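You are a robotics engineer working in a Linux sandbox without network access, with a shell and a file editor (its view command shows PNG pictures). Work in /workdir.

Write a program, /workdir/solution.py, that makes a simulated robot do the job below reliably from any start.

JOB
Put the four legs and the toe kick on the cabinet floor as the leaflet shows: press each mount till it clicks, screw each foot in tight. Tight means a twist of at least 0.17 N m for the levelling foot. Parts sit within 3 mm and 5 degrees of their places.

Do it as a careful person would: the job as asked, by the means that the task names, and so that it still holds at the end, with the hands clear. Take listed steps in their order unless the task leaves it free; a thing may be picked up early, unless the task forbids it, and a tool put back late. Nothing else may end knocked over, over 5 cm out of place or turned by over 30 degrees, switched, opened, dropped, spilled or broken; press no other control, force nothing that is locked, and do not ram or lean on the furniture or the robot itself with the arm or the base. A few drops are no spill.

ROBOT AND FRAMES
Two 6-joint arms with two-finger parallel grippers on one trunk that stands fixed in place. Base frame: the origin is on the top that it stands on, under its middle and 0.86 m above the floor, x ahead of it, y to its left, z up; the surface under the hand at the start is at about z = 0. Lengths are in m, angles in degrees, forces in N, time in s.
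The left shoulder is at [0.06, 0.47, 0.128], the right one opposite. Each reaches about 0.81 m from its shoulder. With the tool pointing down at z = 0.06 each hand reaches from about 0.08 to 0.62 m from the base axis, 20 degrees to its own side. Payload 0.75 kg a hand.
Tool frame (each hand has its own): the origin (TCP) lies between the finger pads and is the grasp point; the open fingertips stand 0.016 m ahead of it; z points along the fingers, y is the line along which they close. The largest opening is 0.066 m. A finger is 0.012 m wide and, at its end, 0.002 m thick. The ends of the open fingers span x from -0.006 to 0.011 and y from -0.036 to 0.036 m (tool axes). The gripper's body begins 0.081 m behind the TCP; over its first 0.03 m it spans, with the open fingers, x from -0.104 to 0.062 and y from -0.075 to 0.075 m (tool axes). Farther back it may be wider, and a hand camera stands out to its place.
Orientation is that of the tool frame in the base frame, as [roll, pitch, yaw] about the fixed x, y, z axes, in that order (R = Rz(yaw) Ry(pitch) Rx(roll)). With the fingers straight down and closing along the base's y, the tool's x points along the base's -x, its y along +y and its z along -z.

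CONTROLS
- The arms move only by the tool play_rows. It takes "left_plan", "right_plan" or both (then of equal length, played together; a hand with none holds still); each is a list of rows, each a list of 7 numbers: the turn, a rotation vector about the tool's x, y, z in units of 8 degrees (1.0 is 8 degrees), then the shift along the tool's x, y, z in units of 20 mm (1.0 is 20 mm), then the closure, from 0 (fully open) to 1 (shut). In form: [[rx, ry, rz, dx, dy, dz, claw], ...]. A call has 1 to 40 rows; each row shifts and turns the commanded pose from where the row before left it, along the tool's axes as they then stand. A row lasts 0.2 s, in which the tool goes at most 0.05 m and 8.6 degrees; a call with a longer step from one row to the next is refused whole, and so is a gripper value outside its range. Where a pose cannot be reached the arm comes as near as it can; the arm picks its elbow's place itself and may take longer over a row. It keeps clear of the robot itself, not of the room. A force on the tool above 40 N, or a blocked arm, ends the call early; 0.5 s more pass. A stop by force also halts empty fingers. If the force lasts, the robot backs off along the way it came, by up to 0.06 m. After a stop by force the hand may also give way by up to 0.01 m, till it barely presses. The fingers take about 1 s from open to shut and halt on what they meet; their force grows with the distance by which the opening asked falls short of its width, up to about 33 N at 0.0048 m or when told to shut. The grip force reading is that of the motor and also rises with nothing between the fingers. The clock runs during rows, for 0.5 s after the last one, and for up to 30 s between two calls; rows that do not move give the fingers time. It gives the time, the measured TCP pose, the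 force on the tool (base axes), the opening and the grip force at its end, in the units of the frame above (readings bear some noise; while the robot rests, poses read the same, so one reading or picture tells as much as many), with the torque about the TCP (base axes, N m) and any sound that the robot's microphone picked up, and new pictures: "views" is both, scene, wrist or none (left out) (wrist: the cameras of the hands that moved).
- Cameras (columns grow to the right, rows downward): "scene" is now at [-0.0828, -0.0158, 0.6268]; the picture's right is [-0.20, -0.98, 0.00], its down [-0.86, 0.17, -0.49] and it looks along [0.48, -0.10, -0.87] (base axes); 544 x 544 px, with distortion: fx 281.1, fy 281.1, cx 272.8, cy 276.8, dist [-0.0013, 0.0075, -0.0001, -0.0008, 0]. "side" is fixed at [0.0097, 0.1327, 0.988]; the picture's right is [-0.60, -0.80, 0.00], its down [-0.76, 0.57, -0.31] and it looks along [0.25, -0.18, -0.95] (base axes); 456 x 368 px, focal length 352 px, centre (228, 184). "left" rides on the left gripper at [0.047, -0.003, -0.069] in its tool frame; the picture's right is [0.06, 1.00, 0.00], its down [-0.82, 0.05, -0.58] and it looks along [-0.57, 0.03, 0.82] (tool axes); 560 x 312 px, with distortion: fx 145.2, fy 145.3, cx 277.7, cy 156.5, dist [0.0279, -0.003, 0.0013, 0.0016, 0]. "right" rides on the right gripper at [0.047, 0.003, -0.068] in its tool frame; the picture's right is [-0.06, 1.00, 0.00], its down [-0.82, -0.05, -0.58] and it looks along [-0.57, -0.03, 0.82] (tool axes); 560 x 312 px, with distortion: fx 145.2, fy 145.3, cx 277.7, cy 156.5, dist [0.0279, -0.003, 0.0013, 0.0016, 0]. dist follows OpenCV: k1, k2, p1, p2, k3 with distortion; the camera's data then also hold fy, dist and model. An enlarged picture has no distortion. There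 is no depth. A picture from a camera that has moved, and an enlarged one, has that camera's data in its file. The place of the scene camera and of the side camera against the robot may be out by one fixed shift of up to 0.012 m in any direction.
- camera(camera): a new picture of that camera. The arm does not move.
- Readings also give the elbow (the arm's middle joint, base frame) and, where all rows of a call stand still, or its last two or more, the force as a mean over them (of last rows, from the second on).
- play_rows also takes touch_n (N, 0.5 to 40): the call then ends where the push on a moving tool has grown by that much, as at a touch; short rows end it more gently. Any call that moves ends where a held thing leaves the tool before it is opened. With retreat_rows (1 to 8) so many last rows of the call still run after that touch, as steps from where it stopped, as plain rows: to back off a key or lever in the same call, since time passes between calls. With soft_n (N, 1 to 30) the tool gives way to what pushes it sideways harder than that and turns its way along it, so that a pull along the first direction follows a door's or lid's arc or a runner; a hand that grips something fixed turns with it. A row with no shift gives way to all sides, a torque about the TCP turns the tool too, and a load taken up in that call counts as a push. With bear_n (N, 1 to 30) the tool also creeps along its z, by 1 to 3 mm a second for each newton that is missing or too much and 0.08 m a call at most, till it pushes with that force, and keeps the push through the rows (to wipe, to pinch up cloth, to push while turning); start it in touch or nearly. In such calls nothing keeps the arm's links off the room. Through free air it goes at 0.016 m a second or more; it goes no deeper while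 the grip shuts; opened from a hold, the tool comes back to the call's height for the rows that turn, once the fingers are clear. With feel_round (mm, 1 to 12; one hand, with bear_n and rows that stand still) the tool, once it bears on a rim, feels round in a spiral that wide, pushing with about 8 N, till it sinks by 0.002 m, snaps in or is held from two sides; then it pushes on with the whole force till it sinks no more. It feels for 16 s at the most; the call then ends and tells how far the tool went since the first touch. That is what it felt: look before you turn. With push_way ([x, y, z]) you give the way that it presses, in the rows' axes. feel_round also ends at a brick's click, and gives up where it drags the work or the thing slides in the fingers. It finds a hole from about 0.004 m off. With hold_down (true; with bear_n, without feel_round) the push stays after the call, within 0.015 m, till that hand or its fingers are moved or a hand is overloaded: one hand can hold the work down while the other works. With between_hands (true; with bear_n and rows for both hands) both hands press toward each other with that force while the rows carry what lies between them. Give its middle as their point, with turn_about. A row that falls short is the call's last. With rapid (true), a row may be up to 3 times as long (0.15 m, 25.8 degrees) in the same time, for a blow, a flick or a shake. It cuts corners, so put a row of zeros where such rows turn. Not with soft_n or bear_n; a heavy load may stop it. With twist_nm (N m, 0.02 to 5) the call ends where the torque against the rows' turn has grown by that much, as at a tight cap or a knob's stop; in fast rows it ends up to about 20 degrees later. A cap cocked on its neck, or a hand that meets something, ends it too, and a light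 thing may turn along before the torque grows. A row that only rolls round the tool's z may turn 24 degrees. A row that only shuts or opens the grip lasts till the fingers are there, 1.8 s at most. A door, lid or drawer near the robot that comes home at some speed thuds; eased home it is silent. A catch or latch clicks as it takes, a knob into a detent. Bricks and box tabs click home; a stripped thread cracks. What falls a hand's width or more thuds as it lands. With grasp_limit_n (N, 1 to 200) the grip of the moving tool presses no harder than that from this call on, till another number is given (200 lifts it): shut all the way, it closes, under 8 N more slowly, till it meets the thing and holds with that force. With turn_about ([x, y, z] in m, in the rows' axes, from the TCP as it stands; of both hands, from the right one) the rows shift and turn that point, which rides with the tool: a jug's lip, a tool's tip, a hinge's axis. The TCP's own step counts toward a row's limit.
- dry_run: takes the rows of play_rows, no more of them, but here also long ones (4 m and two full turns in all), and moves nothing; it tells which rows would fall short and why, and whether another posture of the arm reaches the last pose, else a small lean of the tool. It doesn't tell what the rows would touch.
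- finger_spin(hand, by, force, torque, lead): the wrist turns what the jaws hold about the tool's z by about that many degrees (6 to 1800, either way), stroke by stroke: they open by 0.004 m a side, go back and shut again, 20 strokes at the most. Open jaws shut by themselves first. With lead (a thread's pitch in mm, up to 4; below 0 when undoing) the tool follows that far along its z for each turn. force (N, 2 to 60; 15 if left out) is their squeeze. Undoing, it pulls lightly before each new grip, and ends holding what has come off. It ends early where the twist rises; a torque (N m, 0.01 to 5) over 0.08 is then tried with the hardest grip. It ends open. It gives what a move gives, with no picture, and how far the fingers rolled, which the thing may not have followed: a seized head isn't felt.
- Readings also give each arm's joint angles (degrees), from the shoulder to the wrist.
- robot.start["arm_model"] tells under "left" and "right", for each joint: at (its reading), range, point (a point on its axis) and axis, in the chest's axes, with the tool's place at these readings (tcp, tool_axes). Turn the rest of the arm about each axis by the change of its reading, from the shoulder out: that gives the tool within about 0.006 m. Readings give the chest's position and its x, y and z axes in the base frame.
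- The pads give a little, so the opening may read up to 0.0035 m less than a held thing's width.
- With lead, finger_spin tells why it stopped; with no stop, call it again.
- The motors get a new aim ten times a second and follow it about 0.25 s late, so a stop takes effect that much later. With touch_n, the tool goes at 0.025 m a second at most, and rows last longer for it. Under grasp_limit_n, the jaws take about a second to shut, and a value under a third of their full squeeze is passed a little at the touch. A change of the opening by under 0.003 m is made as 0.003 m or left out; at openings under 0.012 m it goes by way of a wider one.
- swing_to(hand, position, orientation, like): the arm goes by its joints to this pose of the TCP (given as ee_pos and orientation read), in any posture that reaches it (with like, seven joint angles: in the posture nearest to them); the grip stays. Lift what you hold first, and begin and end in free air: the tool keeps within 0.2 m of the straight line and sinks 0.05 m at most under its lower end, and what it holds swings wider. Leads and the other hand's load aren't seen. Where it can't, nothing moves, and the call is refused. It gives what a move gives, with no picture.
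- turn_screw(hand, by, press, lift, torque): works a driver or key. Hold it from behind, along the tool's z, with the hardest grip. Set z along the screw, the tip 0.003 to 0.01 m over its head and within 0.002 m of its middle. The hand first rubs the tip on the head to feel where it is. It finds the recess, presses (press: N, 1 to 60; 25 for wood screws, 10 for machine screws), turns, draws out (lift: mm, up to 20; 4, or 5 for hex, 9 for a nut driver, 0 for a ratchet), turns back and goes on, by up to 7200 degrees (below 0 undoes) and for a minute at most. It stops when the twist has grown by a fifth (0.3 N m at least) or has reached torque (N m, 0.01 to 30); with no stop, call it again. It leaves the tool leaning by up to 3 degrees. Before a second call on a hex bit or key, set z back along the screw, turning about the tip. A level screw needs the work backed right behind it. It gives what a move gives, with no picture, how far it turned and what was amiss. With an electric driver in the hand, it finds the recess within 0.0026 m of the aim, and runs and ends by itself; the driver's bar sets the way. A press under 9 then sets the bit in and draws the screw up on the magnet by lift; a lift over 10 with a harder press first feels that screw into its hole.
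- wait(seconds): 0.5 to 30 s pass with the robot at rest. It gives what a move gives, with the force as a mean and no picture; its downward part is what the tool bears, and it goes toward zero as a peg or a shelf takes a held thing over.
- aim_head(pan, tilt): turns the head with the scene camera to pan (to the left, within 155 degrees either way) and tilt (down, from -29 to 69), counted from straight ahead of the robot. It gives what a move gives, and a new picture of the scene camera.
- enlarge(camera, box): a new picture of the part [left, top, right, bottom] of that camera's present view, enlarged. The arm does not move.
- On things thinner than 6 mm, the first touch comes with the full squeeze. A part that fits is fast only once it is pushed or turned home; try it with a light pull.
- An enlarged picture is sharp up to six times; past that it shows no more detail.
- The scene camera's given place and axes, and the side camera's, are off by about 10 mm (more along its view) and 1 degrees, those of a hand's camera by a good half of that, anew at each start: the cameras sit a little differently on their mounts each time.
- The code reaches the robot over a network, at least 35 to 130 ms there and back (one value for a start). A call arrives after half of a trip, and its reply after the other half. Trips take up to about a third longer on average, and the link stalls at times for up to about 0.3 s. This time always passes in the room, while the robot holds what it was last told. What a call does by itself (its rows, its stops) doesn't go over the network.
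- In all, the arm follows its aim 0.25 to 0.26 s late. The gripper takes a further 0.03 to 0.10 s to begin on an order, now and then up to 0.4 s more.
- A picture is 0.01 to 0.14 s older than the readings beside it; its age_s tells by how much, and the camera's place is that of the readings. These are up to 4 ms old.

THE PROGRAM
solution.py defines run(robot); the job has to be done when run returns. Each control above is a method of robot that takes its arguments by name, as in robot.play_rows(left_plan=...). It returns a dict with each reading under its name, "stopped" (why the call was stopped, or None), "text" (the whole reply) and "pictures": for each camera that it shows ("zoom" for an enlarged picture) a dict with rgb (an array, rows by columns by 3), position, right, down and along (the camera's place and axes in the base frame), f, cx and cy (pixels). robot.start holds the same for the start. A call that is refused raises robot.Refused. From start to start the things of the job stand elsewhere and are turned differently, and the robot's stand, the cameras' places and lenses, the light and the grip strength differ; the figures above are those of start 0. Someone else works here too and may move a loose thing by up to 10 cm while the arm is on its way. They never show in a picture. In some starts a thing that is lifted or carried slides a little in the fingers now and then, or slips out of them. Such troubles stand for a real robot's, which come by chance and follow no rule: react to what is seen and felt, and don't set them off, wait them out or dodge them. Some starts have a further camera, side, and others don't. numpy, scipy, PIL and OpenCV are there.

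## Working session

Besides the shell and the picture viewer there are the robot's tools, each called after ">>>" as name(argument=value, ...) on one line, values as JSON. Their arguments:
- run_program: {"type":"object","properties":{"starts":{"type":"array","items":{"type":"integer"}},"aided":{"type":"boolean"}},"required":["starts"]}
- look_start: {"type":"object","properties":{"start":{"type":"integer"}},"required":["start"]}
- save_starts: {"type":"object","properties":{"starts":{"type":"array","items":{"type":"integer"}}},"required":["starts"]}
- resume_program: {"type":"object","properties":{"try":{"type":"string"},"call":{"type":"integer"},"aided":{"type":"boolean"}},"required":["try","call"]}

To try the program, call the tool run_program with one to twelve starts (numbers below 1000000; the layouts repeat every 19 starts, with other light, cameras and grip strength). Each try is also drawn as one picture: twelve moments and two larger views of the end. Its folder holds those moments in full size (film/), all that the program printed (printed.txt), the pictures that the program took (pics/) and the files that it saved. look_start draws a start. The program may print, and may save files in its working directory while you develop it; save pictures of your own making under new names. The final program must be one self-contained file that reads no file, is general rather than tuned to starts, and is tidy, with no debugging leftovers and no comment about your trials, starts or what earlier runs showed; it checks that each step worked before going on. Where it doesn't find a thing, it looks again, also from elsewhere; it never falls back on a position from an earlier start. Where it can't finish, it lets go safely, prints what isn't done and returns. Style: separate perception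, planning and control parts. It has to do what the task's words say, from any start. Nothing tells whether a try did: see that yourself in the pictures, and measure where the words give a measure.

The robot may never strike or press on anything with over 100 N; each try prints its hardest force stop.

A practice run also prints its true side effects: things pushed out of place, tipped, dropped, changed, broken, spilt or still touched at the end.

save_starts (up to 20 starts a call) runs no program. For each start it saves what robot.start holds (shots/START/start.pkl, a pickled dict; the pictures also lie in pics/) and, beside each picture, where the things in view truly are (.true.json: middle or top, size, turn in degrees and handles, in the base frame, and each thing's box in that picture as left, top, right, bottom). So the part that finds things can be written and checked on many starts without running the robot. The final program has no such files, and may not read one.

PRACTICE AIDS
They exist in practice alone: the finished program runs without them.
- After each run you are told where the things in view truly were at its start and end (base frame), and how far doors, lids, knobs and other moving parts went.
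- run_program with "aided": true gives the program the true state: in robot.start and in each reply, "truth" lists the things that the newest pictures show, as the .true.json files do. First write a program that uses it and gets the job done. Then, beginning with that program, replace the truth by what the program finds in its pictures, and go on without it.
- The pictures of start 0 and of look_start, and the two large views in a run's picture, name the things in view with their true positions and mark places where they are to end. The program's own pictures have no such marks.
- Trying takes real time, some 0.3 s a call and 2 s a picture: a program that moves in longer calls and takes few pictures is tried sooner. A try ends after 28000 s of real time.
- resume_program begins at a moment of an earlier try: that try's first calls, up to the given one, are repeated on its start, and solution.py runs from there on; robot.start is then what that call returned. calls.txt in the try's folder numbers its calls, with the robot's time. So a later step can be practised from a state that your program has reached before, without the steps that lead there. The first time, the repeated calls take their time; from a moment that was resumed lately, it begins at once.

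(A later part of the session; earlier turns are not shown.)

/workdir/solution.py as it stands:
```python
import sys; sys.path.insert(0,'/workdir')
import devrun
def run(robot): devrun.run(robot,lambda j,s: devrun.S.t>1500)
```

```bash
cd /workdir; ls; wc -l src/*
```

```text
__pycache__
a1.txt
a2.txt
all8.sh
build.py
cal1.py
cal1.txt
cal2.py
cal3.py
cal4.py
cal_0.pkl
cal_11.pkl
cal_4.pkl
core.py
dev.py
devrun.py
ed.py
footlog.py
lay
lay_old
lg.sh
lib.py
locs.py
look1.py
look2.py
lst.py
mont.py
mos.pkl
pics
presslog.py
runs
servo.pkl
shots
solution.py
src
src_028
srv.py
srv2.py
srv3.py
st_cal11.pkl
st_f1.pkl
st_f2.pkl
st_h0.pkl
st_h1.pkl
st_k0.pkl
st_m1.pkl
st_m2.pkl
st_t1.pkl
start0
survey.py
t1.py
t10.py
t11.py
t12.py
t13.py
t2.py
t3.py
t4.py
t5.py
t6.py
t7.py
t8.py
t9.py
v1.py
v2.py
v3.py
v4.py
view
vis.py
   122 src/10_geometry.py
   303 src/20_shapes.py
    77 src/30_kinematics.py
   168 src/40_edges.py
   242 src/50_finding.py
   259 src/55_eyes.py
   348 src/60_planning.py
   209 src/70_arm.py
   360 src/80_job.py
  2088 total
```

```bash
cd /workdir; cat src/80_job*
```

```text
# ----------------------------------------------------------------------------
# Control: the steps of the job
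# ----------------------------------------------------------------------------

TIGHT, PITCH = 0.22, 0.003
# The hardest push while the fingers hold a part, and how deep it has to be in before they let go.
PRESSES = {MOUNT: (27, 0.003), TUBE: (27, 0.008), KICK: (10, 0.012), FOOT: (9, 0.006)}


class Job:
    """Fits the parts in the leaflet's order and checks each step."""

    def __init__(self, robot):
        self.failures = Trouble, robot.Refused
        self.arms = {side: Arm(robot, side) for side in SIDES}
        self.table = Table()
        self.eyes = Eyes(robot, self.table)
        self.planner = Planner(self.table, self.arms)
        self.calibrated = set()
        self.fumbles = 0

    def run(self):
        self.work()
        self.leave()
        for shape in FITTINGS:
            left = len(set(self.table.seats(shape)) - self.table.home)
            print(f'{shape.name}: ' + (f'{left} not fitted' if left else 'done'))

    def work(self):
        """Takes step after step. The table is looked over for each kind of part, after each trouble and at the end."""
        looked_for, most, troubles = [], 0, 0
        for _ in range(120):
            shape = self.table.due()
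            try:
                if looked_for != [shape]:
                    self.take_stock(shape)
                    looked_for = [shape]
                elif shape is None:
                    return
                else:
                    self.next_step(shape)
            except self.failures as trouble:
                print(f'Trouble: {trouble}.')
                looked_for, troubles, self.fumbles = [], troubles + 1, self.fumbles + 1
                self.back_off()
            if len(self.table.home) > most:
                most, troubles = len(self.table.home), 0
            if troubles > 8:
                return

    def next_step(self, shape):
        table = self.table
        free = [seat for seat in table.seats(shape) if seat not in table.placed]
        unfinished = [seat for seat in table.seats(shape) if seat in table.placed and seat not in table.home]
        track = self.planner.panel_track() if shape is MOUNT else []
        if track:
            free = [seat for seat in free if self.planner.workable(table.mouths(seat)).all()]
        if table.held:
            side, held = next(iter(table.held.items()))
            self.deliver(self.arms[side], free if held.shape is shape and self.fumbles < 3 else [])
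        elif unfinished:
            (self.screw_in if shape is FOOT else self.press_home)(unfinished[0])
        elif track and table.home and (not free or len(table.home) > 1):
            blocking = [body for body in table.loose if body.shape is not KICK and clearance(body.points, track) < 0]
            if blocking:
                self.pick(blocking[:1], [])
            else:
                self.shift_panel()
        else:
            self.pick([body for body in table.loose if body.shape is shape], free)

    def take_stock(self, shape):
        """Looks the table over, and with the hand cameras too if a part that is needed next is missing."""
        for arm in self.arms.values():
            self.park(arm)
        self.eyes.survey()
        for arm in self.arms.values():
            if arm.side not in self.calibrated:
                self.calibrate(arm)
        for arm in self.arms.values():
            for pose in self.planner.table_views(arm.side):
                counted = *self.table.loose, *self.table.held.values(), *self.table.placed
                if shape and sum(thing.shape is shape for thing in counted) < FITTINGS[shape].count:
                    self.go(arm, pose)
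                    self.eyes.survey_from(arm)

    def calibrate(self, arm):
        """Finds how the arm and its camera truly stand, from looks at the panel."""
        looks = []
        for joints in list(self.planner.panel_views(arm.side)):
            self.take_posture(arm, joints)
            looks.append((arm.joints, self.eyes.panel_pictures(arm)))
        if not self.eyes.calibrate(arm, looks):
            raise Trouble(f'the {arm.side} arm could not be calibrated')
        self.calibrated.add(arm.side)

    def park(self, arm):
        joints = self.planner.parked(arm.side)
        if abs(joints - arm.joints).max() > rad(5) and not arm.sweep(joints, self.planner.bump(arm.side, joints)):
            raise Trouble(f'the {arm.side} arm was stopped')

    def take_posture(self, arm, joints):
        for other in self.arms.values():
            if other is not arm:
                self.park(other)
        if joints is None or not arm.sweep(joints, self.planner.bump(arm.side, joints)):
            raise Trouble(f'the {arm.side} arm did not get where it should')
        self.check_hold(arm)

    def go(self, arm, pose):
        self.take_posture(arm, arm.model.joints(pose))

    def withdraw(self, arm, way):
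        """Moves the tool straight by the offset, or by as much of it as the arm can reach."""
        for share in (1, 0.75, 0.5, 0.3):
            pose = shifted(arm.pose, share * way)
            if arm.model.joints(pose) is not None:
                arm.line(pose)
                return

    def check_hold(self, arm):
        held = self.table.held.get(arm.side)
        if held and not arm.holds(held.shape):
            del self.table.held[arm.side]
            raise Trouble(f'the {held.shape.name} is not in the fingers')

    def close_in(self, arm, pose, way=0.035):
        """Brings the open hand to a pose along its fingers."""
        if not arm.approach(pose, -way * pose[:3, 2], 3, 0.001):
            raise Trouble('the hand met something on its way')

    def let_go(self, arm, opening):
        arm.relax()
        arm.grip(opening)
        self.table.held.pop(arm.side, None)
        self.withdraw(arm, -0.055 * arm.pose[:3, 2])

    def choose(self, bodies, seats):
        """Chooses one of the bodies and a grasp that suits the seats, and measures it from there."""
        if not bodies:
            raise Trouble('a part cannot be found')
        move, last, looked_into = self.planner.pick(bodies, seats), Move(), False
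        for _ in range(5):
            if move.cost == np.inf:
                break
            body = move.aim[0]
            if body.shape is TUBE and abs(tilt_of(body.pose) - 90) < 70 and not looked_into:
                view = self.planner.end_view(body)
                if view.cost < np.inf:
                    self.go(self.arms[view.side], view.pose)
                    self.eyes.look_at_end(self.arms[view.side], body)
                looked_into, last = True, Move()
            elif move.side == last.side and norm(difference(move.pose, last.pose) / np.repeat([0.025, 0.8], 3)) < 1:
                return move
            else:
                arm, last = self.arms[move.side], move
                arm.set_opening(move.opening)
                self.go(arm, self.planner.hover(arm.side, move.pose, move.opening))
                self.eyes.look_at_loose(arm, body)
            move = self.planner.pick([body], seats)
        raise Trouble(f'no grasp of the {bodies[0].shape.name} was found')

    def pick(self, bodies, seats):
        move = self.choose(bodies, seats)
        arm, (body, held) = self.arms[move.side], move.aim
        arm.set_opening(move.opening)
        self.go(arm, backed(move.pose, 0.035))
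        before = body.place
        self.eyes.look_at_loose(arm, body)
        if norm(body.place - before) > 0.006:
            raise Trouble(f'the {body.shape.name} has moved')
        self.close_in(arm, shifted(move.pose, body.place - before))
        arm.grip(0)
        if not arm.holds(body.shape):
            arm.grip(move.opening)
            raise Trouble(f'the fingers missed the {body.shape.name}')
        self.table.loose.remove(body)
        self.table.held[arm.side], self.fumbles = held, 0
        self.withdraw(arm, 0.06 * UP)
        self.check_hold(arm)
        self.eyes.look_in_hand(arm)

    def deliver(self, arm, seats):
        self.check_hold(arm)
        move = self.planner.put(arm.side, seats)
        if move.cost == np.inf:
            raise Trouble(f'there is no way to put the {self.table.held[arm.side].shape.name} down')
        (self.set_down if move.aim is None else self.insert)(arm, move)

    def set_down(self, arm, move):
        held = self.table.held[arm.side]
        rest = move.pose @ held.pose
        self.go(arm, raised(move.pose, 0.045))
        self.eyes.look_in_hand(arm)
        pose = self.tool_pose(arm, rest)
        if not arm.approach(raised(pose, 0.004), 0.04 * UP, 3, 0.0015):
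            raise Trouble('the hand met something on its way')
        arm.press(pose, 5)
        self.table.loose.append(held.moved(arm.pose))
        self.let_go(arm, move.opening)

    def tool_pose(self, arm, target):
        """The tool's pose that brings the held part to the target, a round part with the least turn."""
        held = self.table.held[arm.side]
        now = arm.pose @ held.pose
        turn = target[:3, :3] if held.shape is KICK else aligning(now[:3, 2], target[:3, 2]) @ now[:3, :3]
        return frame(turn, target[:3, 3]) @ inverse(held.pose)

    def line_up(self, arm, seat, pose):
        """Measures the held part and its seat, and brings it just over the mouth; returns the tool's pose at home."""
        table, travel = self.table, FITTINGS[seat.shape].travel
        self.go(arm, self.planner.lookout(arm.side, pose, seat))
        self.eyes.look_at_panel(arm, table.mouths(seat) if seat.shape is MOUNT else ())
        seen = [self.eyes.look_at_placed(arm, below) for below in table.supports(seat)]
        if seen and not any(seen) and not self.fumbles:
            raise Trouble(f'the seat of the {seat.shape.name} cannot be made out')
        if not self.eyes.look_in_hand(arm):
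            raise Trouble(f'the {seat.shape.name} cannot be made out in the hand')
        self.go(arm, raised(self.tool_pose(arm, table.target(seat)), travel + 0.016))
        self.eyes.look_in_hand(arm)
        pose = self.tool_pose(arm, table.target(seat))
        arm.approach(raised(pose, travel + 0.004), 0.012 * UP, 2, 0.0006)
        self.check_hold(arm)
        return pose

    def insert(self, arm, move):
        """Puts the held part into its seat and pushes it down."""
        table, seat, pose = self.table, move.aim, move.pose
        shape, travel, (force, depth) = seat.shape, FITTINGS[seat.shape].travel, PRESSES[seat.shape]
        for _ in range(3):
            pose, target = self.line_up(arm, seat, pose), table.target(seat)
            arm.heard = ''
            arm.press(pose, force, lambda: 'snap' in arm.heard, target[:3, 3] if shape is TUBE else None)
            arm.relax()
            self.eyes.look_in_hand(arm)
            placed = arm.pose @ table.held[arm.side].pose
            if placed[2, 3] - target[2, 3] < travel - depth or not arm.holds(shape):
                break
            self.withdraw(arm, (travel + 0.015) * UP)
        else:
            raise Trouble(f'the {shape.name} would not go in')
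        table.placed[seat] = inverse(table.panel.pose) @ placed
        self.let_go(arm, move.opening)
        self.check_seat(arm, seat)
        if table.standing_out(seat) < 0.0018 and shape is not FOOT and (shape is not MOUNT or 'snap' in arm.heard):
            table.home.add(seat)

    def check_seat(self, arm, seat):
        self.eyes.look_at_panel(arm)
        if not self.eyes.look_at_placed(arm, seat):
            raise Trouble(f'the {seat.shape.name} is not in its seat')

    def press_home(self, seat):
        """Presses a placed part down with the shut fingers."""
        top = grasp(seat.shape, 0)[:3, 3] * [1, 1, 0] + (seat.shape.half + FINGERTIP + 0.004) * UP
        move = self.planner.from_above(seat, frame(None, top), 0)
        if move.cost == np.inf:
            raise Trouble(f'no arm can press on the {seat.shape.name}')
        arm = self.arms[move.side]
        arm.set_opening(0.04)
        self.go(arm, self.planner.hover(arm.side, move.pose, 0.04))
        self.check_seat(arm, seat)
        place = apply(self.table.part(seat).pose, top)
        pose = frame(move.pose[:3, :3], place - 0.0025 * move.pose[:3, 0])
        arm.grip(0)
        self.go(arm, backed(pose, 0.02))
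        self.close_in(arm, pose, 0.02)
        arm.heard = ''
        arm.press(raised(pose, -0.025 - self.table.standing_out(seat)), 15 if seat.shape is KICK else 30,
                  lambda: 'snap' in arm.heard, place if seat.shape is TUBE else None)
        arm.relax()
        self.withdraw(arm, 0.06 * UP)
        arm.grip(0.04)
        self.check_seat(arm, seat)
        if self.table.standing_out(seat) > 0.0022:
            raise Trouble(f'the {seat.shape.name} does not go down')
        self.table.home.add(seat)

    def screw_in(self, seat):
        """Turns a foot, stroke by stroke, until it is down and has twice withstood the twist.

        A push down, and at the end a little sideways, keeps the tube from turning along."""
        table = self.table
        side, first, stroke = self.planner.stroke(seat)
        arm = self.arms[side]
        arm.set_opening(FULL_GAP)
        self.go(arm, self.planner.hover(side, self.planner.on_foot(side, seat, first), FULL_GAP))
        self.check_seat(arm, seat)
        pose = self.planner.on_foot(side, seat, first)
        self.go(arm, backed(pose, 0.025))
        self.close_in(arm, pose, 0.025)
        sideways = self.planner.firm_way(side, seat)
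        stops, stalls = 0, 0
        while stops < 2:
            height = table.standing_out(seat)
            last = height < 0.0032 or stalls > 0
            turn = min(stroke, 45 if stops else max(0, height) / PITCH * 360 + 100)
            arm.grip(0)
            if not arm.holds(FOOT) or stalls > 6:
                arm.grip(FULL_GAP)
                raise Trouble('the foot does not get tight')
            arm.push(last * min(3 + stalls, 8) * sideways - (22 if last else 16) * UP)
            stopped = not arm.roll(turn, 11 if last else 20, twist_nm=TIGHT)
            arm.relax()
            arm.grip(FULL_GAP)
            arm.roll(deg(first - arm.joints[5]))
            if not self.eyes.look_at_placed(arm, seat):
                raise Trouble('the foot is not in its seat')
            stops = stops + 1 if stopped and table.standing_out(seat) < 0.0015 else 0
            stalls += not stops and height - table.standing_out(seat) < 0.5 * PITCH * turn / 360
            if stops < 2:
                arm.settle(self.planner.on_foot(side, seat, first), UP, 0.001, 3)
        self.withdraw(arm, 0.05 * UP)
        self.check_seat(arm, seat)
        table.home.add(seat)

    def shift_panel(self):
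        """Drags the panel by a mount that is home."""
        shift = self.planner.panel_shift()
        moves = [self.planner.from_above(seat, grasp(MOUNT, 0), FITTINGS[MOUNT].width)._replace(aim=seat)
                 for seat in self.table.home]
        move = cheapest(move._replace(cost=move.cost + self.planner.strain(move.side, shifted(move.pose, shift)))
                        for move in moves if move.side)
        if move.cost == np.inf:
            raise Trouble('no arm can shift the cabinet floor')
        arm = self.arms[move.side]
        arm.set_opening(move.opening)
        self.go(arm, self.planner.hover(arm.side, move.pose, move.opening))
        self.check_seat(arm, move.aim)
        pose = frame(move.pose[:3, :3], self.table.part(move.aim).place + grasp(MOUNT, 0)[:3, 3])
        self.go(arm, backed(pose, 0.035))
        self.close_in(arm, pose)
        arm.grip(0)
        for share in (0.25, 0.5, 0.75, 1, 1) if arm.holds(MOUNT) else ():
            if not arm.line(shifted(pose, share * shift), 0.005):
                break
        self.table.panel.pose = shifted(self.table.panel.pose, (arm.pose[:3, 3] - pose[:3, 3]) * [1, 1, 0])
        self.let_go(arm, move.opening)
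        self.take_stock(MOUNT)

    def back_off(self):
        """Gets the hands clear after a trouble."""
        for arm in self.arms.values():
            if arm.pose[2, 3] < 0.2:
                arm.relax()
                self.withdraw(arm, 0.05 * (UP if arm.side in self.table.held else -arm.pose[:3, 2]))

    def leave(self):
        """Sets down what the hands still hold and takes them clear."""
        for arm in self.arms.values():
            try:
                if arm.side in self.table.held:
                    self.deliver(arm, [])
                self.park(arm)
            except self.failures as trouble:
                print(f'The {arm.side} hand is not clear: {trouble}.')


def run(robot):
    Job(robot).run()
```

```bash
cd /workdir; cat src/70_arm*; cat devrun.py
```

```text
# ----------------------------------------------------------------------------
# Control: moving an arm
# ----------------------------------------------------------------------------

DEAD_BAND = rad([0.20, 0.62, 0.55, 0.25, 0.12, 0.32])
STIFFNESS = np.array([43.0, 265.0, 227.0, 10.0, 37.0, 10.4])


class Arm:
    """Moves one arm along joint paths and makes up for the friction in its joints."""

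    def __init__(self, robot, side):
        self.robot, self.side = robot, side
        self.model = Kinematics(side)
        self.claw = 0.0
        self.heard = ''
        self.take(robot.start)
        self.forget_aim()
        self.lens = Picture(robot.start['pictures'][side])
        self.model.camera = self.model.given_camera = inverse(self.read_pose) @ self.lens.pose

    def take(self, reply):
        self.reply = reply
        self.heard += str(reply.get('heard', ''))
        turn = Rotation.from_euler('xyz', self.reading('orientation'), degrees=True)
        self.read_pose = frame(turn.as_matrix(), self.reading('ee_pos'))
        sign = SIDES[self.side]
        coarse = rad(self.reading('joint angles'))[[0, 1, 3, 4, 5, 6]] * [sign, 1, 1, sign, 1, sign]
        fine = self.model.read_joints(self.read_pose, coarse[3])
        self.joints = fine if fine is not None and abs(fine - coarse).max() < rad(0.6) else coarse
        return reply

    def reading(self, name):
        return self.reply[f'{self.side}_{name}']

    @property
    def pose(self):
        return self.model.pose(self.joints)

    @property
    def eye(self):
        return self.pose @ self.model.camera

    @property
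    def gap(self):
        return self.reading('finger_gap')

    def play(self, rows, **options):
        return self.take(self.robot.play_rows(**{f'{self.side}_plan': rows}, **options))

    def rows(self, aims):
        """Rows that lead the command through the given joint aims."""
        rows, last = [], self.model.read_pose(self.aim)
        for aim in aims:
            pose = self.model.read_pose(aim)
            turn, shift = rotvec(last[:3, :3].T @ pose[:3, :3]), pose[:3, 3] - last[:3, 3]
            count = int(max(1, np.ceil(norm(shift) / 0.048), np.ceil(deg(norm(turn)) / 8.4)))
            for k in range(count):
                local = (last[:3, :3] @ rot(turn * k / count)).T @ shift
                rows.append([float(x) for x in (*deg(turn) / 8 / count, *local / 0.02 / count, self.claw)])
            last = pose
        return rows

    def command(self, aims, **options):
        """Plays joint aims; tells whether they were played to the end."""
        rows = self.rows(aims)
        for first in range(0, len(rows), 40):
            reply = self.play(rows[first:first + 40], **options)
            if reply['stopped'] or any('out of reach' in key for key in reply):
                self.forget_aim()
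                return False
        self.aim = aims[-1].copy()
        return True

    def forget_aim(self):
        self.aim, self.heading = self.joints.copy(), np.zeros(6)

    def follow(self, path, **options):
        """Follows a joint path, each joint's aim leading by its dead band."""
        aims, turned_at = [], self.joints.copy()
        lead = self.aim - self.joints - DEAD_BAND * self.heading
        for joints in path:
            travel = joints - turned_at
            moved = (abs(travel) > rad(0.12)) | (travel * self.heading > 0)
            self.heading = np.where(moved, np.sign(travel), self.heading)
            turned_at = np.where(moved, joints, turned_at)
            aims.append(joints + lead + DEAD_BAND * self.heading)
        return self.command(aims + aims[-1:], **options)

    def sweep(self, goal, bump=0.0):
        """Goes to a posture by an arc of the joints."""
        way = norm(self.model.read_pose(goal)[:3, 3] - self.read_pose[:3, 3]) + 0.7 * bump
        count = int(np.ceil(1.5 * max(way / 0.033, deg(abs(goal - self.joints).max()) / 8, 0.5)))
        arrived = self.follow(arc(self.joints, goal, bump, count + (way > 0.01)))
        if arrived and way > 0.05:
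            self.aim = self.joints + DEAD_BAND * self.heading
        return arrived

    def line(self, goal, speed=0.01, **options):
        """Goes straight to a pose, speed metres a row."""
        start = self.pose
        twist = difference(goal, start)
        count = int(np.ceil(max(norm(twist[:3]) / speed, deg(norm(twist[3:])) / 5, 1)))
        path = [self.model.joints(twisted(start, twist * (k + 1) / count)) for k in range(count)]
        if any(joints is None for joints in path):
            return False
        return self.follow(path, **options)

    def settle(self, goal, way, tolerance, tries=5):
        """Nudges the joints until the tool is at the pose, less exactly along the way; returns the miss."""
        for left in range(tries, -1, -1):
            miss = difference(goal, self.pose)
            shift = miss[:3] - np.clip(miss[:3] @ unit(way), -0.0012, 0.0012) * unit(way)
            askew = deg(norm(miss[3:])) > 0.9
            if not left or norm(shift) < tolerance and not askew:
                break
            joints = self.model.joints(goal)
            error = joints - self.joints if askew and joints is not None else self.shift_error(shift)
            heading = np.where(abs(error) > rad(0.03), np.sign(error), 0)
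            slack = abs(heading - self.heading) * heading * DEAD_BAND * 0.6
            self.heading = np.where(heading != 0, heading, self.heading)
            aim = self.aim + slack + error * abs(heading)
            if not self.command([aim, aim]):
                break
        return norm(shift)

    def approach(self, goal, way, steps, tolerance):
        """Comes to a pose from the offset way in steps, each correcting the one before; tells whether it got there."""
        for share in np.linspace(1, 0, steps + 1)[1:]:
            pose = shifted(goal, share * way)
            if not self.line(pose) or norm(pose[:3, 3] - self.pose[:3, 3]) > 0.009:
                return False
        return self.settle(goal, way, tolerance) < 0.003

    def jacobian(self):
        here = self.pose
        return np.column_stack([difference(self.model.pose(self.joints + 1e-4 * step), here) / 1e-4
                                for step in np.eye(6)])

    def shift_error(self, shift):
        """The turns of the three big joints that shift the tool."""
        jacobian = self.jacobian()[:3, :3]
        return np.r_[np.linalg.solve(jacobian.T @ jacobian + 1e-4 * np.eye(3), jacobian.T @ shift), 0, 0, 0]

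    def give(self, force):
        """How far each joint's aim has to lie beyond its place for the tool to exert the force."""
        return self.jacobian()[:3].T @ force / STIFFNESS

    def push(self, force):
        aims = [self.aim + self.give(force) * share for share in (0.25, 0.5, 0.75, 1, 1)]
        return self.command(aims)

    def press(self, goal, most, done=lambda: False, pivot=None):
        """Goes straight down toward a pose and pushes harder, up to a force, for as long as it is held up.

        With a pivot, it twists to and fro about the upright through that point when it is held up short of the pose."""
        rate = np.linalg.lstsq(self.jacobian(), -np.r_[UP, 0, 0, 0], rcond=0.01)[0]
        heading = np.where(abs(rate) > 0.4, np.sign(rate), self.heading)
        lead = self.aim - self.joints + DEAD_BAND * (heading - self.heading)
        self.heading, force, drift, twist, pose = heading, 0.0, np.zeros(3), rad(7), goal
        step = np.clip(most / 7, 2.5, 4)
        while force <= most + 6 and not done():
            miss = pose[:3, 3] - self.pose[:3, 3]
            drift = np.clip(drift + 0.5 * miss * [1, 1, 0], -0.003, 0.003)
            joints = self.model.joints(shifted(pose, drift - (miss[2] + 0.003) * UP))
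            if joints is None or miss[2] > 0.004 or norm(miss[:2]) > 0.008:
                break
            if not self.command([joints + lead + self.give(-force * UP)] * 2):
                break
            progress = pose[2, 3] - self.pose[2, 3] - miss[2]
            if progress > 0.0045:
                force = max(0, force - step)
            elif progress < 0.0012:
                if self.reading('ft_force')[2] > most:
                    break
                force += step
                if pivot is not None and force > 18 and miss[2] < -0.0015:
                    twist = -twist
                    pose = frame(rot_z(twist), pivot) @ shifted(goal, -pivot)

    def relax(self):
        """Takes the load off the tool."""
        self.command([(self.aim + self.joints) / 2, self.joints])
        self.heading = np.zeros(6)

    def roll(self, angle, step=23.0, **options):
        """Turns the wrist by an angle in degrees; tells whether it got to the end."""
        count = int(np.ceil(abs(angle) / step + 1e-6))
        rows = [[0, 0, float(angle / count / 8), 0, 0, 0, self.claw]] * count + [[0, 0, 0, 0, 0, 0, self.claw]]
        if self.play(rows, **options)['stopped']:
            self.forget_aim()
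            return False
        self.aim[5] += rad(angle)
        self.heading[5] = np.sign(angle)
        return True

    def set_opening(self, opening):
        """Sets the opening that the fingers take during the next move."""
        self.claw = float(np.clip(1 - opening / FULL_GAP, 0, 1))

    def grip(self, opening):
        self.set_opening(opening)
        if self.play([[0, 0, 0, 0, 0, 0, self.claw]])['stopped']:
            self.forget_aim()

    def holds(self, shape):
        return self.claw == 1 and -0.0055 < self.gap - FITTINGS[shape].width < 0.003


"""dev wrapper: logging, overlays, checkpoints. solution.py = 'from devrun import run'"""
import sys,os,time,pickle,glob,shutil,traceback,io,re
import core
from core import *
from dev import overlay
np.set_printoptions(suppress=True,precision=1,linewidth=250)
SHAPES={'PANEL':PANEL,'BOARD':BOARD,'KICK':KICK,'MOUNT':MOUNT,'TUBE':TUBE,'FOOT':FOOT,'NEIGHBOURS':NEIGHBOURS,'ROOM':ROOM}
class S: n=0; t=0; truth=None; f=None; depth=0; robot=None; job=None; stop=None
def log(*a):
    if S.f: print('%4d %6.1f'%(S.n,S.t),'  '*S.depth+' '.join(str(x) for x in a),file=S.f,flush=True)
class Proxy:
    def __init__(s,r): s.r=r; s.Refused=r.Refused; s.start=r.start
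    def __getattr__(s,name):
        def call(**k):
            try: reply=getattr(s.r,name)(**k)
            except s.r.Refused as e: log('REFUSED',name,e); raise
            S.n+=1; S.t=reply.get('time',S.t)
            if reply.get('truth'): S.truth=reply['truth']
            return reply
        return call
class P(pickle.Pickler):
    def persistent_id(s,o):
        for k,v in SHAPES.items():
            if o is v: return k
        if isinstance(o,Proxy): return 'robot'
        if S.robot is not None and o is S.robot.Refused: return 'refused'
    def reducer_override(s,o):
        if isinstance(o,Picture): return (mkpic,(cv2.imencode('.png',o.rgb)[1],o.focal,o.centre,o.pose))
        return NotImplemented
def mkpic(png,f,c,pose): return Picture(dict(rgb=cv2.imdecode(png,1),f=f,cx=c[0]+.5,cy=c[1]+.5),pose)
class U(pickle.Unpickler):
    def persistent_load(s,k): return S.robot if k=='robot' else (S.robot and S.robot.Refused) if k=='refused' else SHAPES[k]
def dump(o,f): 
    with open(f,'wb') as h: P(h).dump(o)
def load(f): return U(open(f,'rb')).load()
def mm(v): return np.round(np.asarray(v)*1000,1)
def desc(x):
    if isinstance(x,Arm): return x.side
    if isinstance(x,Seat): return '%s%d'%(x.shape.name,x.hole)
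    if isinstance(x,Shape): return x.name
    if isinstance(x,Body): return '%s@%s/%d°'%(x.shape.name,mm(x.place).round(),tilt_of(x.pose))
    if isinstance(x,Move): return 'Move(%.1f %s %s %s %s)'%(x.cost,x.side,desc(x.pose),x.opening and round(x.opening*1000),desc(x.aim))
    if isinstance(x,np.ndarray) and x.shape==(4,4): return '%s/%d°/%d'%(mm(x[:3,3]),180-tilt_of(x),deg(yaw_of(x)))
    if isinstance(x,(list,tuple)): return '['+' '.join(desc(y) for y in x)+']'
    if isinstance(x,float): return '%.4g'%x
    if isinstance(x,np.ndarray): return str(np.round(x,3).tolist())
    return '' if callable(x) else str(x)
def wrap(cls,name,after=None):
    f=getattr(cls,name)
    def g(s,*a,**k):
        log(name,*[desc(x) for x in a],k or ''); S.depth+=1; t=time.process_time()
        try: r=f(s,*a,**k)
        except Trouble as e: log('!! TROUBLE',e); raise
        finally: S.depth-=1
        if after: after(s,r,time.process_time()-t,*a)
        return r
    setattr(cls,name,g)
def truth_of(shape,pose):
    if not S.truth: return ''
    c=apply(pose,[0,.0145,0] if shape is KICK else [0,0,-.009] if shape is PANEL else [0,0,0])
    L=[t for t in S.truth if shape.name in t['name']]
    if not L: return ''
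    t=min(L,key=lambda t:norm(c-t['centre'])); return 'TRUE %s tilt %s yaw %s err %s'%(mm(t['centre']),t['tilt'],t['yaw'],mm(c-t['centre']))
_locate=core.locate
def locate(shape,guesses,pictures,occluders,tries,*a):
    t=time.process_time(); fit=_locate(shape,guesses,pictures,occluders,tries,*a); pose,share=fit[:2]; g=guesses[0].pose; d=difference(pose,g); who=sys._getframe(1).f_code.co_name.replace('look_','')
    log('  LOC',who,shape.name,'share %.2f/%d'%fit[1:],'at',mm(pose[:3,3]),'tilt %.1f'%tilt_of(pose),'d',mm(d[:3]),'%.1f°'%angle_between(pose[:3,2],g[:3,2]),'cpu %.1f'%(time.process_time()-t),truth_of(shape,pose))
    tag='ov/%04d_%s'%(S.n,shape.name.split()[-1])
    if who!='calibrate': dump(dict(shape=shape,guesses=guesses,pictures=pictures,who=who,occluders=[b for b in occluders],tries=tries,more=a,pose=pose,share=share,truth=S.truth),tag+'.pkl')
    return fit
def install():
    core.locate=locate
    for n in 'take_stock calibrate pick line_up deliver set_down insert check_seat press_home screw_in shift_panel back_off leave let_go close_in withdraw'.split():
        if hasattr(Job,n): wrap(Job,n)
    for n in 'pick put from_above stroke end_view'.split():
        f=getattr(Planner,n)
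        def g(s,*a,f=f,n=n):
            t=time.process_time(); r=f(s,*a); log('  plan',n,desc(r),'cpu %.1f'%(time.process_time()-t)); return r
        setattr(Planner,n,g)
    for n in 'press relax push grip approach'.split(): wrap(Arm,n)
    play=Arm.play
    def p(s,rows,**o):
        r=play(s,rows,**o); T=s.pose
        log('  .',s.side[0],len(rows),mm(T[:3,3]),'%.1f°'%(180-tilt_of(T)),'q6 %.0f'%deg(s.joints[5]),'F',np.array(s.reading('ft_force')),'tz',s.reading('wrist_torque')[2],'gap %.1f'%(s.gap*1000),r['stopped'] or '',r.get('heard','') or '',*[k for k in r if 'out of reach' in k]); return r
    Arm.play=p
    cal=Kinematics.calibrate
    def c(s,sg):
        m=cal(s,sg); log('CAL miss',mm(m),'off',deg(s.offsets),'shift',mm(s.shift),'cam',mm(s.camera[:3,3])); return m
    Kinematics.calibrate=c
    srun=Search.run
    def sr(s,exp):
        t=time.process_time(); f=srun(s,exp); log('SEARCH cpu %.1f'%(time.process_time()-t),'panel',desc(s.table.panel.pose),truth_of(PANEL,s.table.panel.pose))
        for b in f: log('   ',desc(b),'q %.2f'%getattr(b,'quality',-1),truth_of(b.shape,b.pose))
        cv2.imwrite('ov/%04d_survey.jpg'%S.n,overlay(s.picture,f+s.known+s.table.grounds[:2],scale=1,gamma=.8)[...,::-1]); dump(dict(picture=s.picture,table=s.table,expected=exp,truth=S.truth),'ov/%04d_survey.pkl'%S.n); return f
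    Search.run=sr
    lk=Overview.lacks
    def lacks(s,body,things):
        others=[t for t in things if not t.same(body)]; fit=fit_pose(body.shape,guess(body.pose,.002,2),[s.picture],(.003,.002,.0015),others)
        r=lk(s,body,things); log('   SEAT',desc(body),'share %.2f'%fit.share,'colour %.2f sight %.2f'%s.colour_share(Body(body.shape,fit.pose),others),'LACKS'*int(r)); return r
    Overview.lacks=lacks
    nx=Job.next_step
    def n(s,shape):
        log('== STEP',shape.name,'home',len(s.table.home),'placed',len(s.table.placed))
        R={h:a.reply for h,a in s.arms.items()}
        for a in s.arms.values(): a.reply={k:v for k,v in a.reply.items() if k not in('pictures',)}
        dump(dict(job=s,n=S.n,t=S.t,shape=shape),'ck/%04d.pkl'%S.n)
        if S.stop and S.stop(s,shape): raise KeyboardInterrupt
        return nx(s,shape)
    Job.next_step=n
def run(robot,stop=None):
    os.makedirs('ov',exist_ok=True); os.makedirs('ck',exist_ok=True); shutil.copy('/workdir/core.py','core_used.py')
    S.f=open('log.txt','w'); S.robot=Proxy(robot); S.stop=stop; install(); S.t=robot.start['time']
    try:
        if S.t<.01: job=Job(S.robot)
        else:
            k=os.getcwd().split('_')[-1]; job=None
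            for f in sorted(glob.glob('/workdir/runs/*_%s/log.txt'%k),reverse=True):
                for l in open(f):
                    if '== STEP' in l and abs(float(l.split()[1])-S.t)<.151 and job is None:
                        D=load(os.path.dirname(f)+'/ck/%04d.pkl'%int(l.split()[0]))
                        if all(norm(np.array(a.reading('ee_pos'))-robot.start[h+'_ee_pos'])<.002 for h,a in D['job'].arms.items()): job=D['job']; S.n=D['n']; log('resumed from',f)
            job.failures=Trouble,robot.Refused; job.fumbles=0
        S.job=job; job.run()
    except KeyboardInterrupt: print('dev stop')
    except Exception: log(traceback.format_exc()); print(traceback.format_exc()[-600:])
    log('END cpu %.0f'%time.process_time())
```

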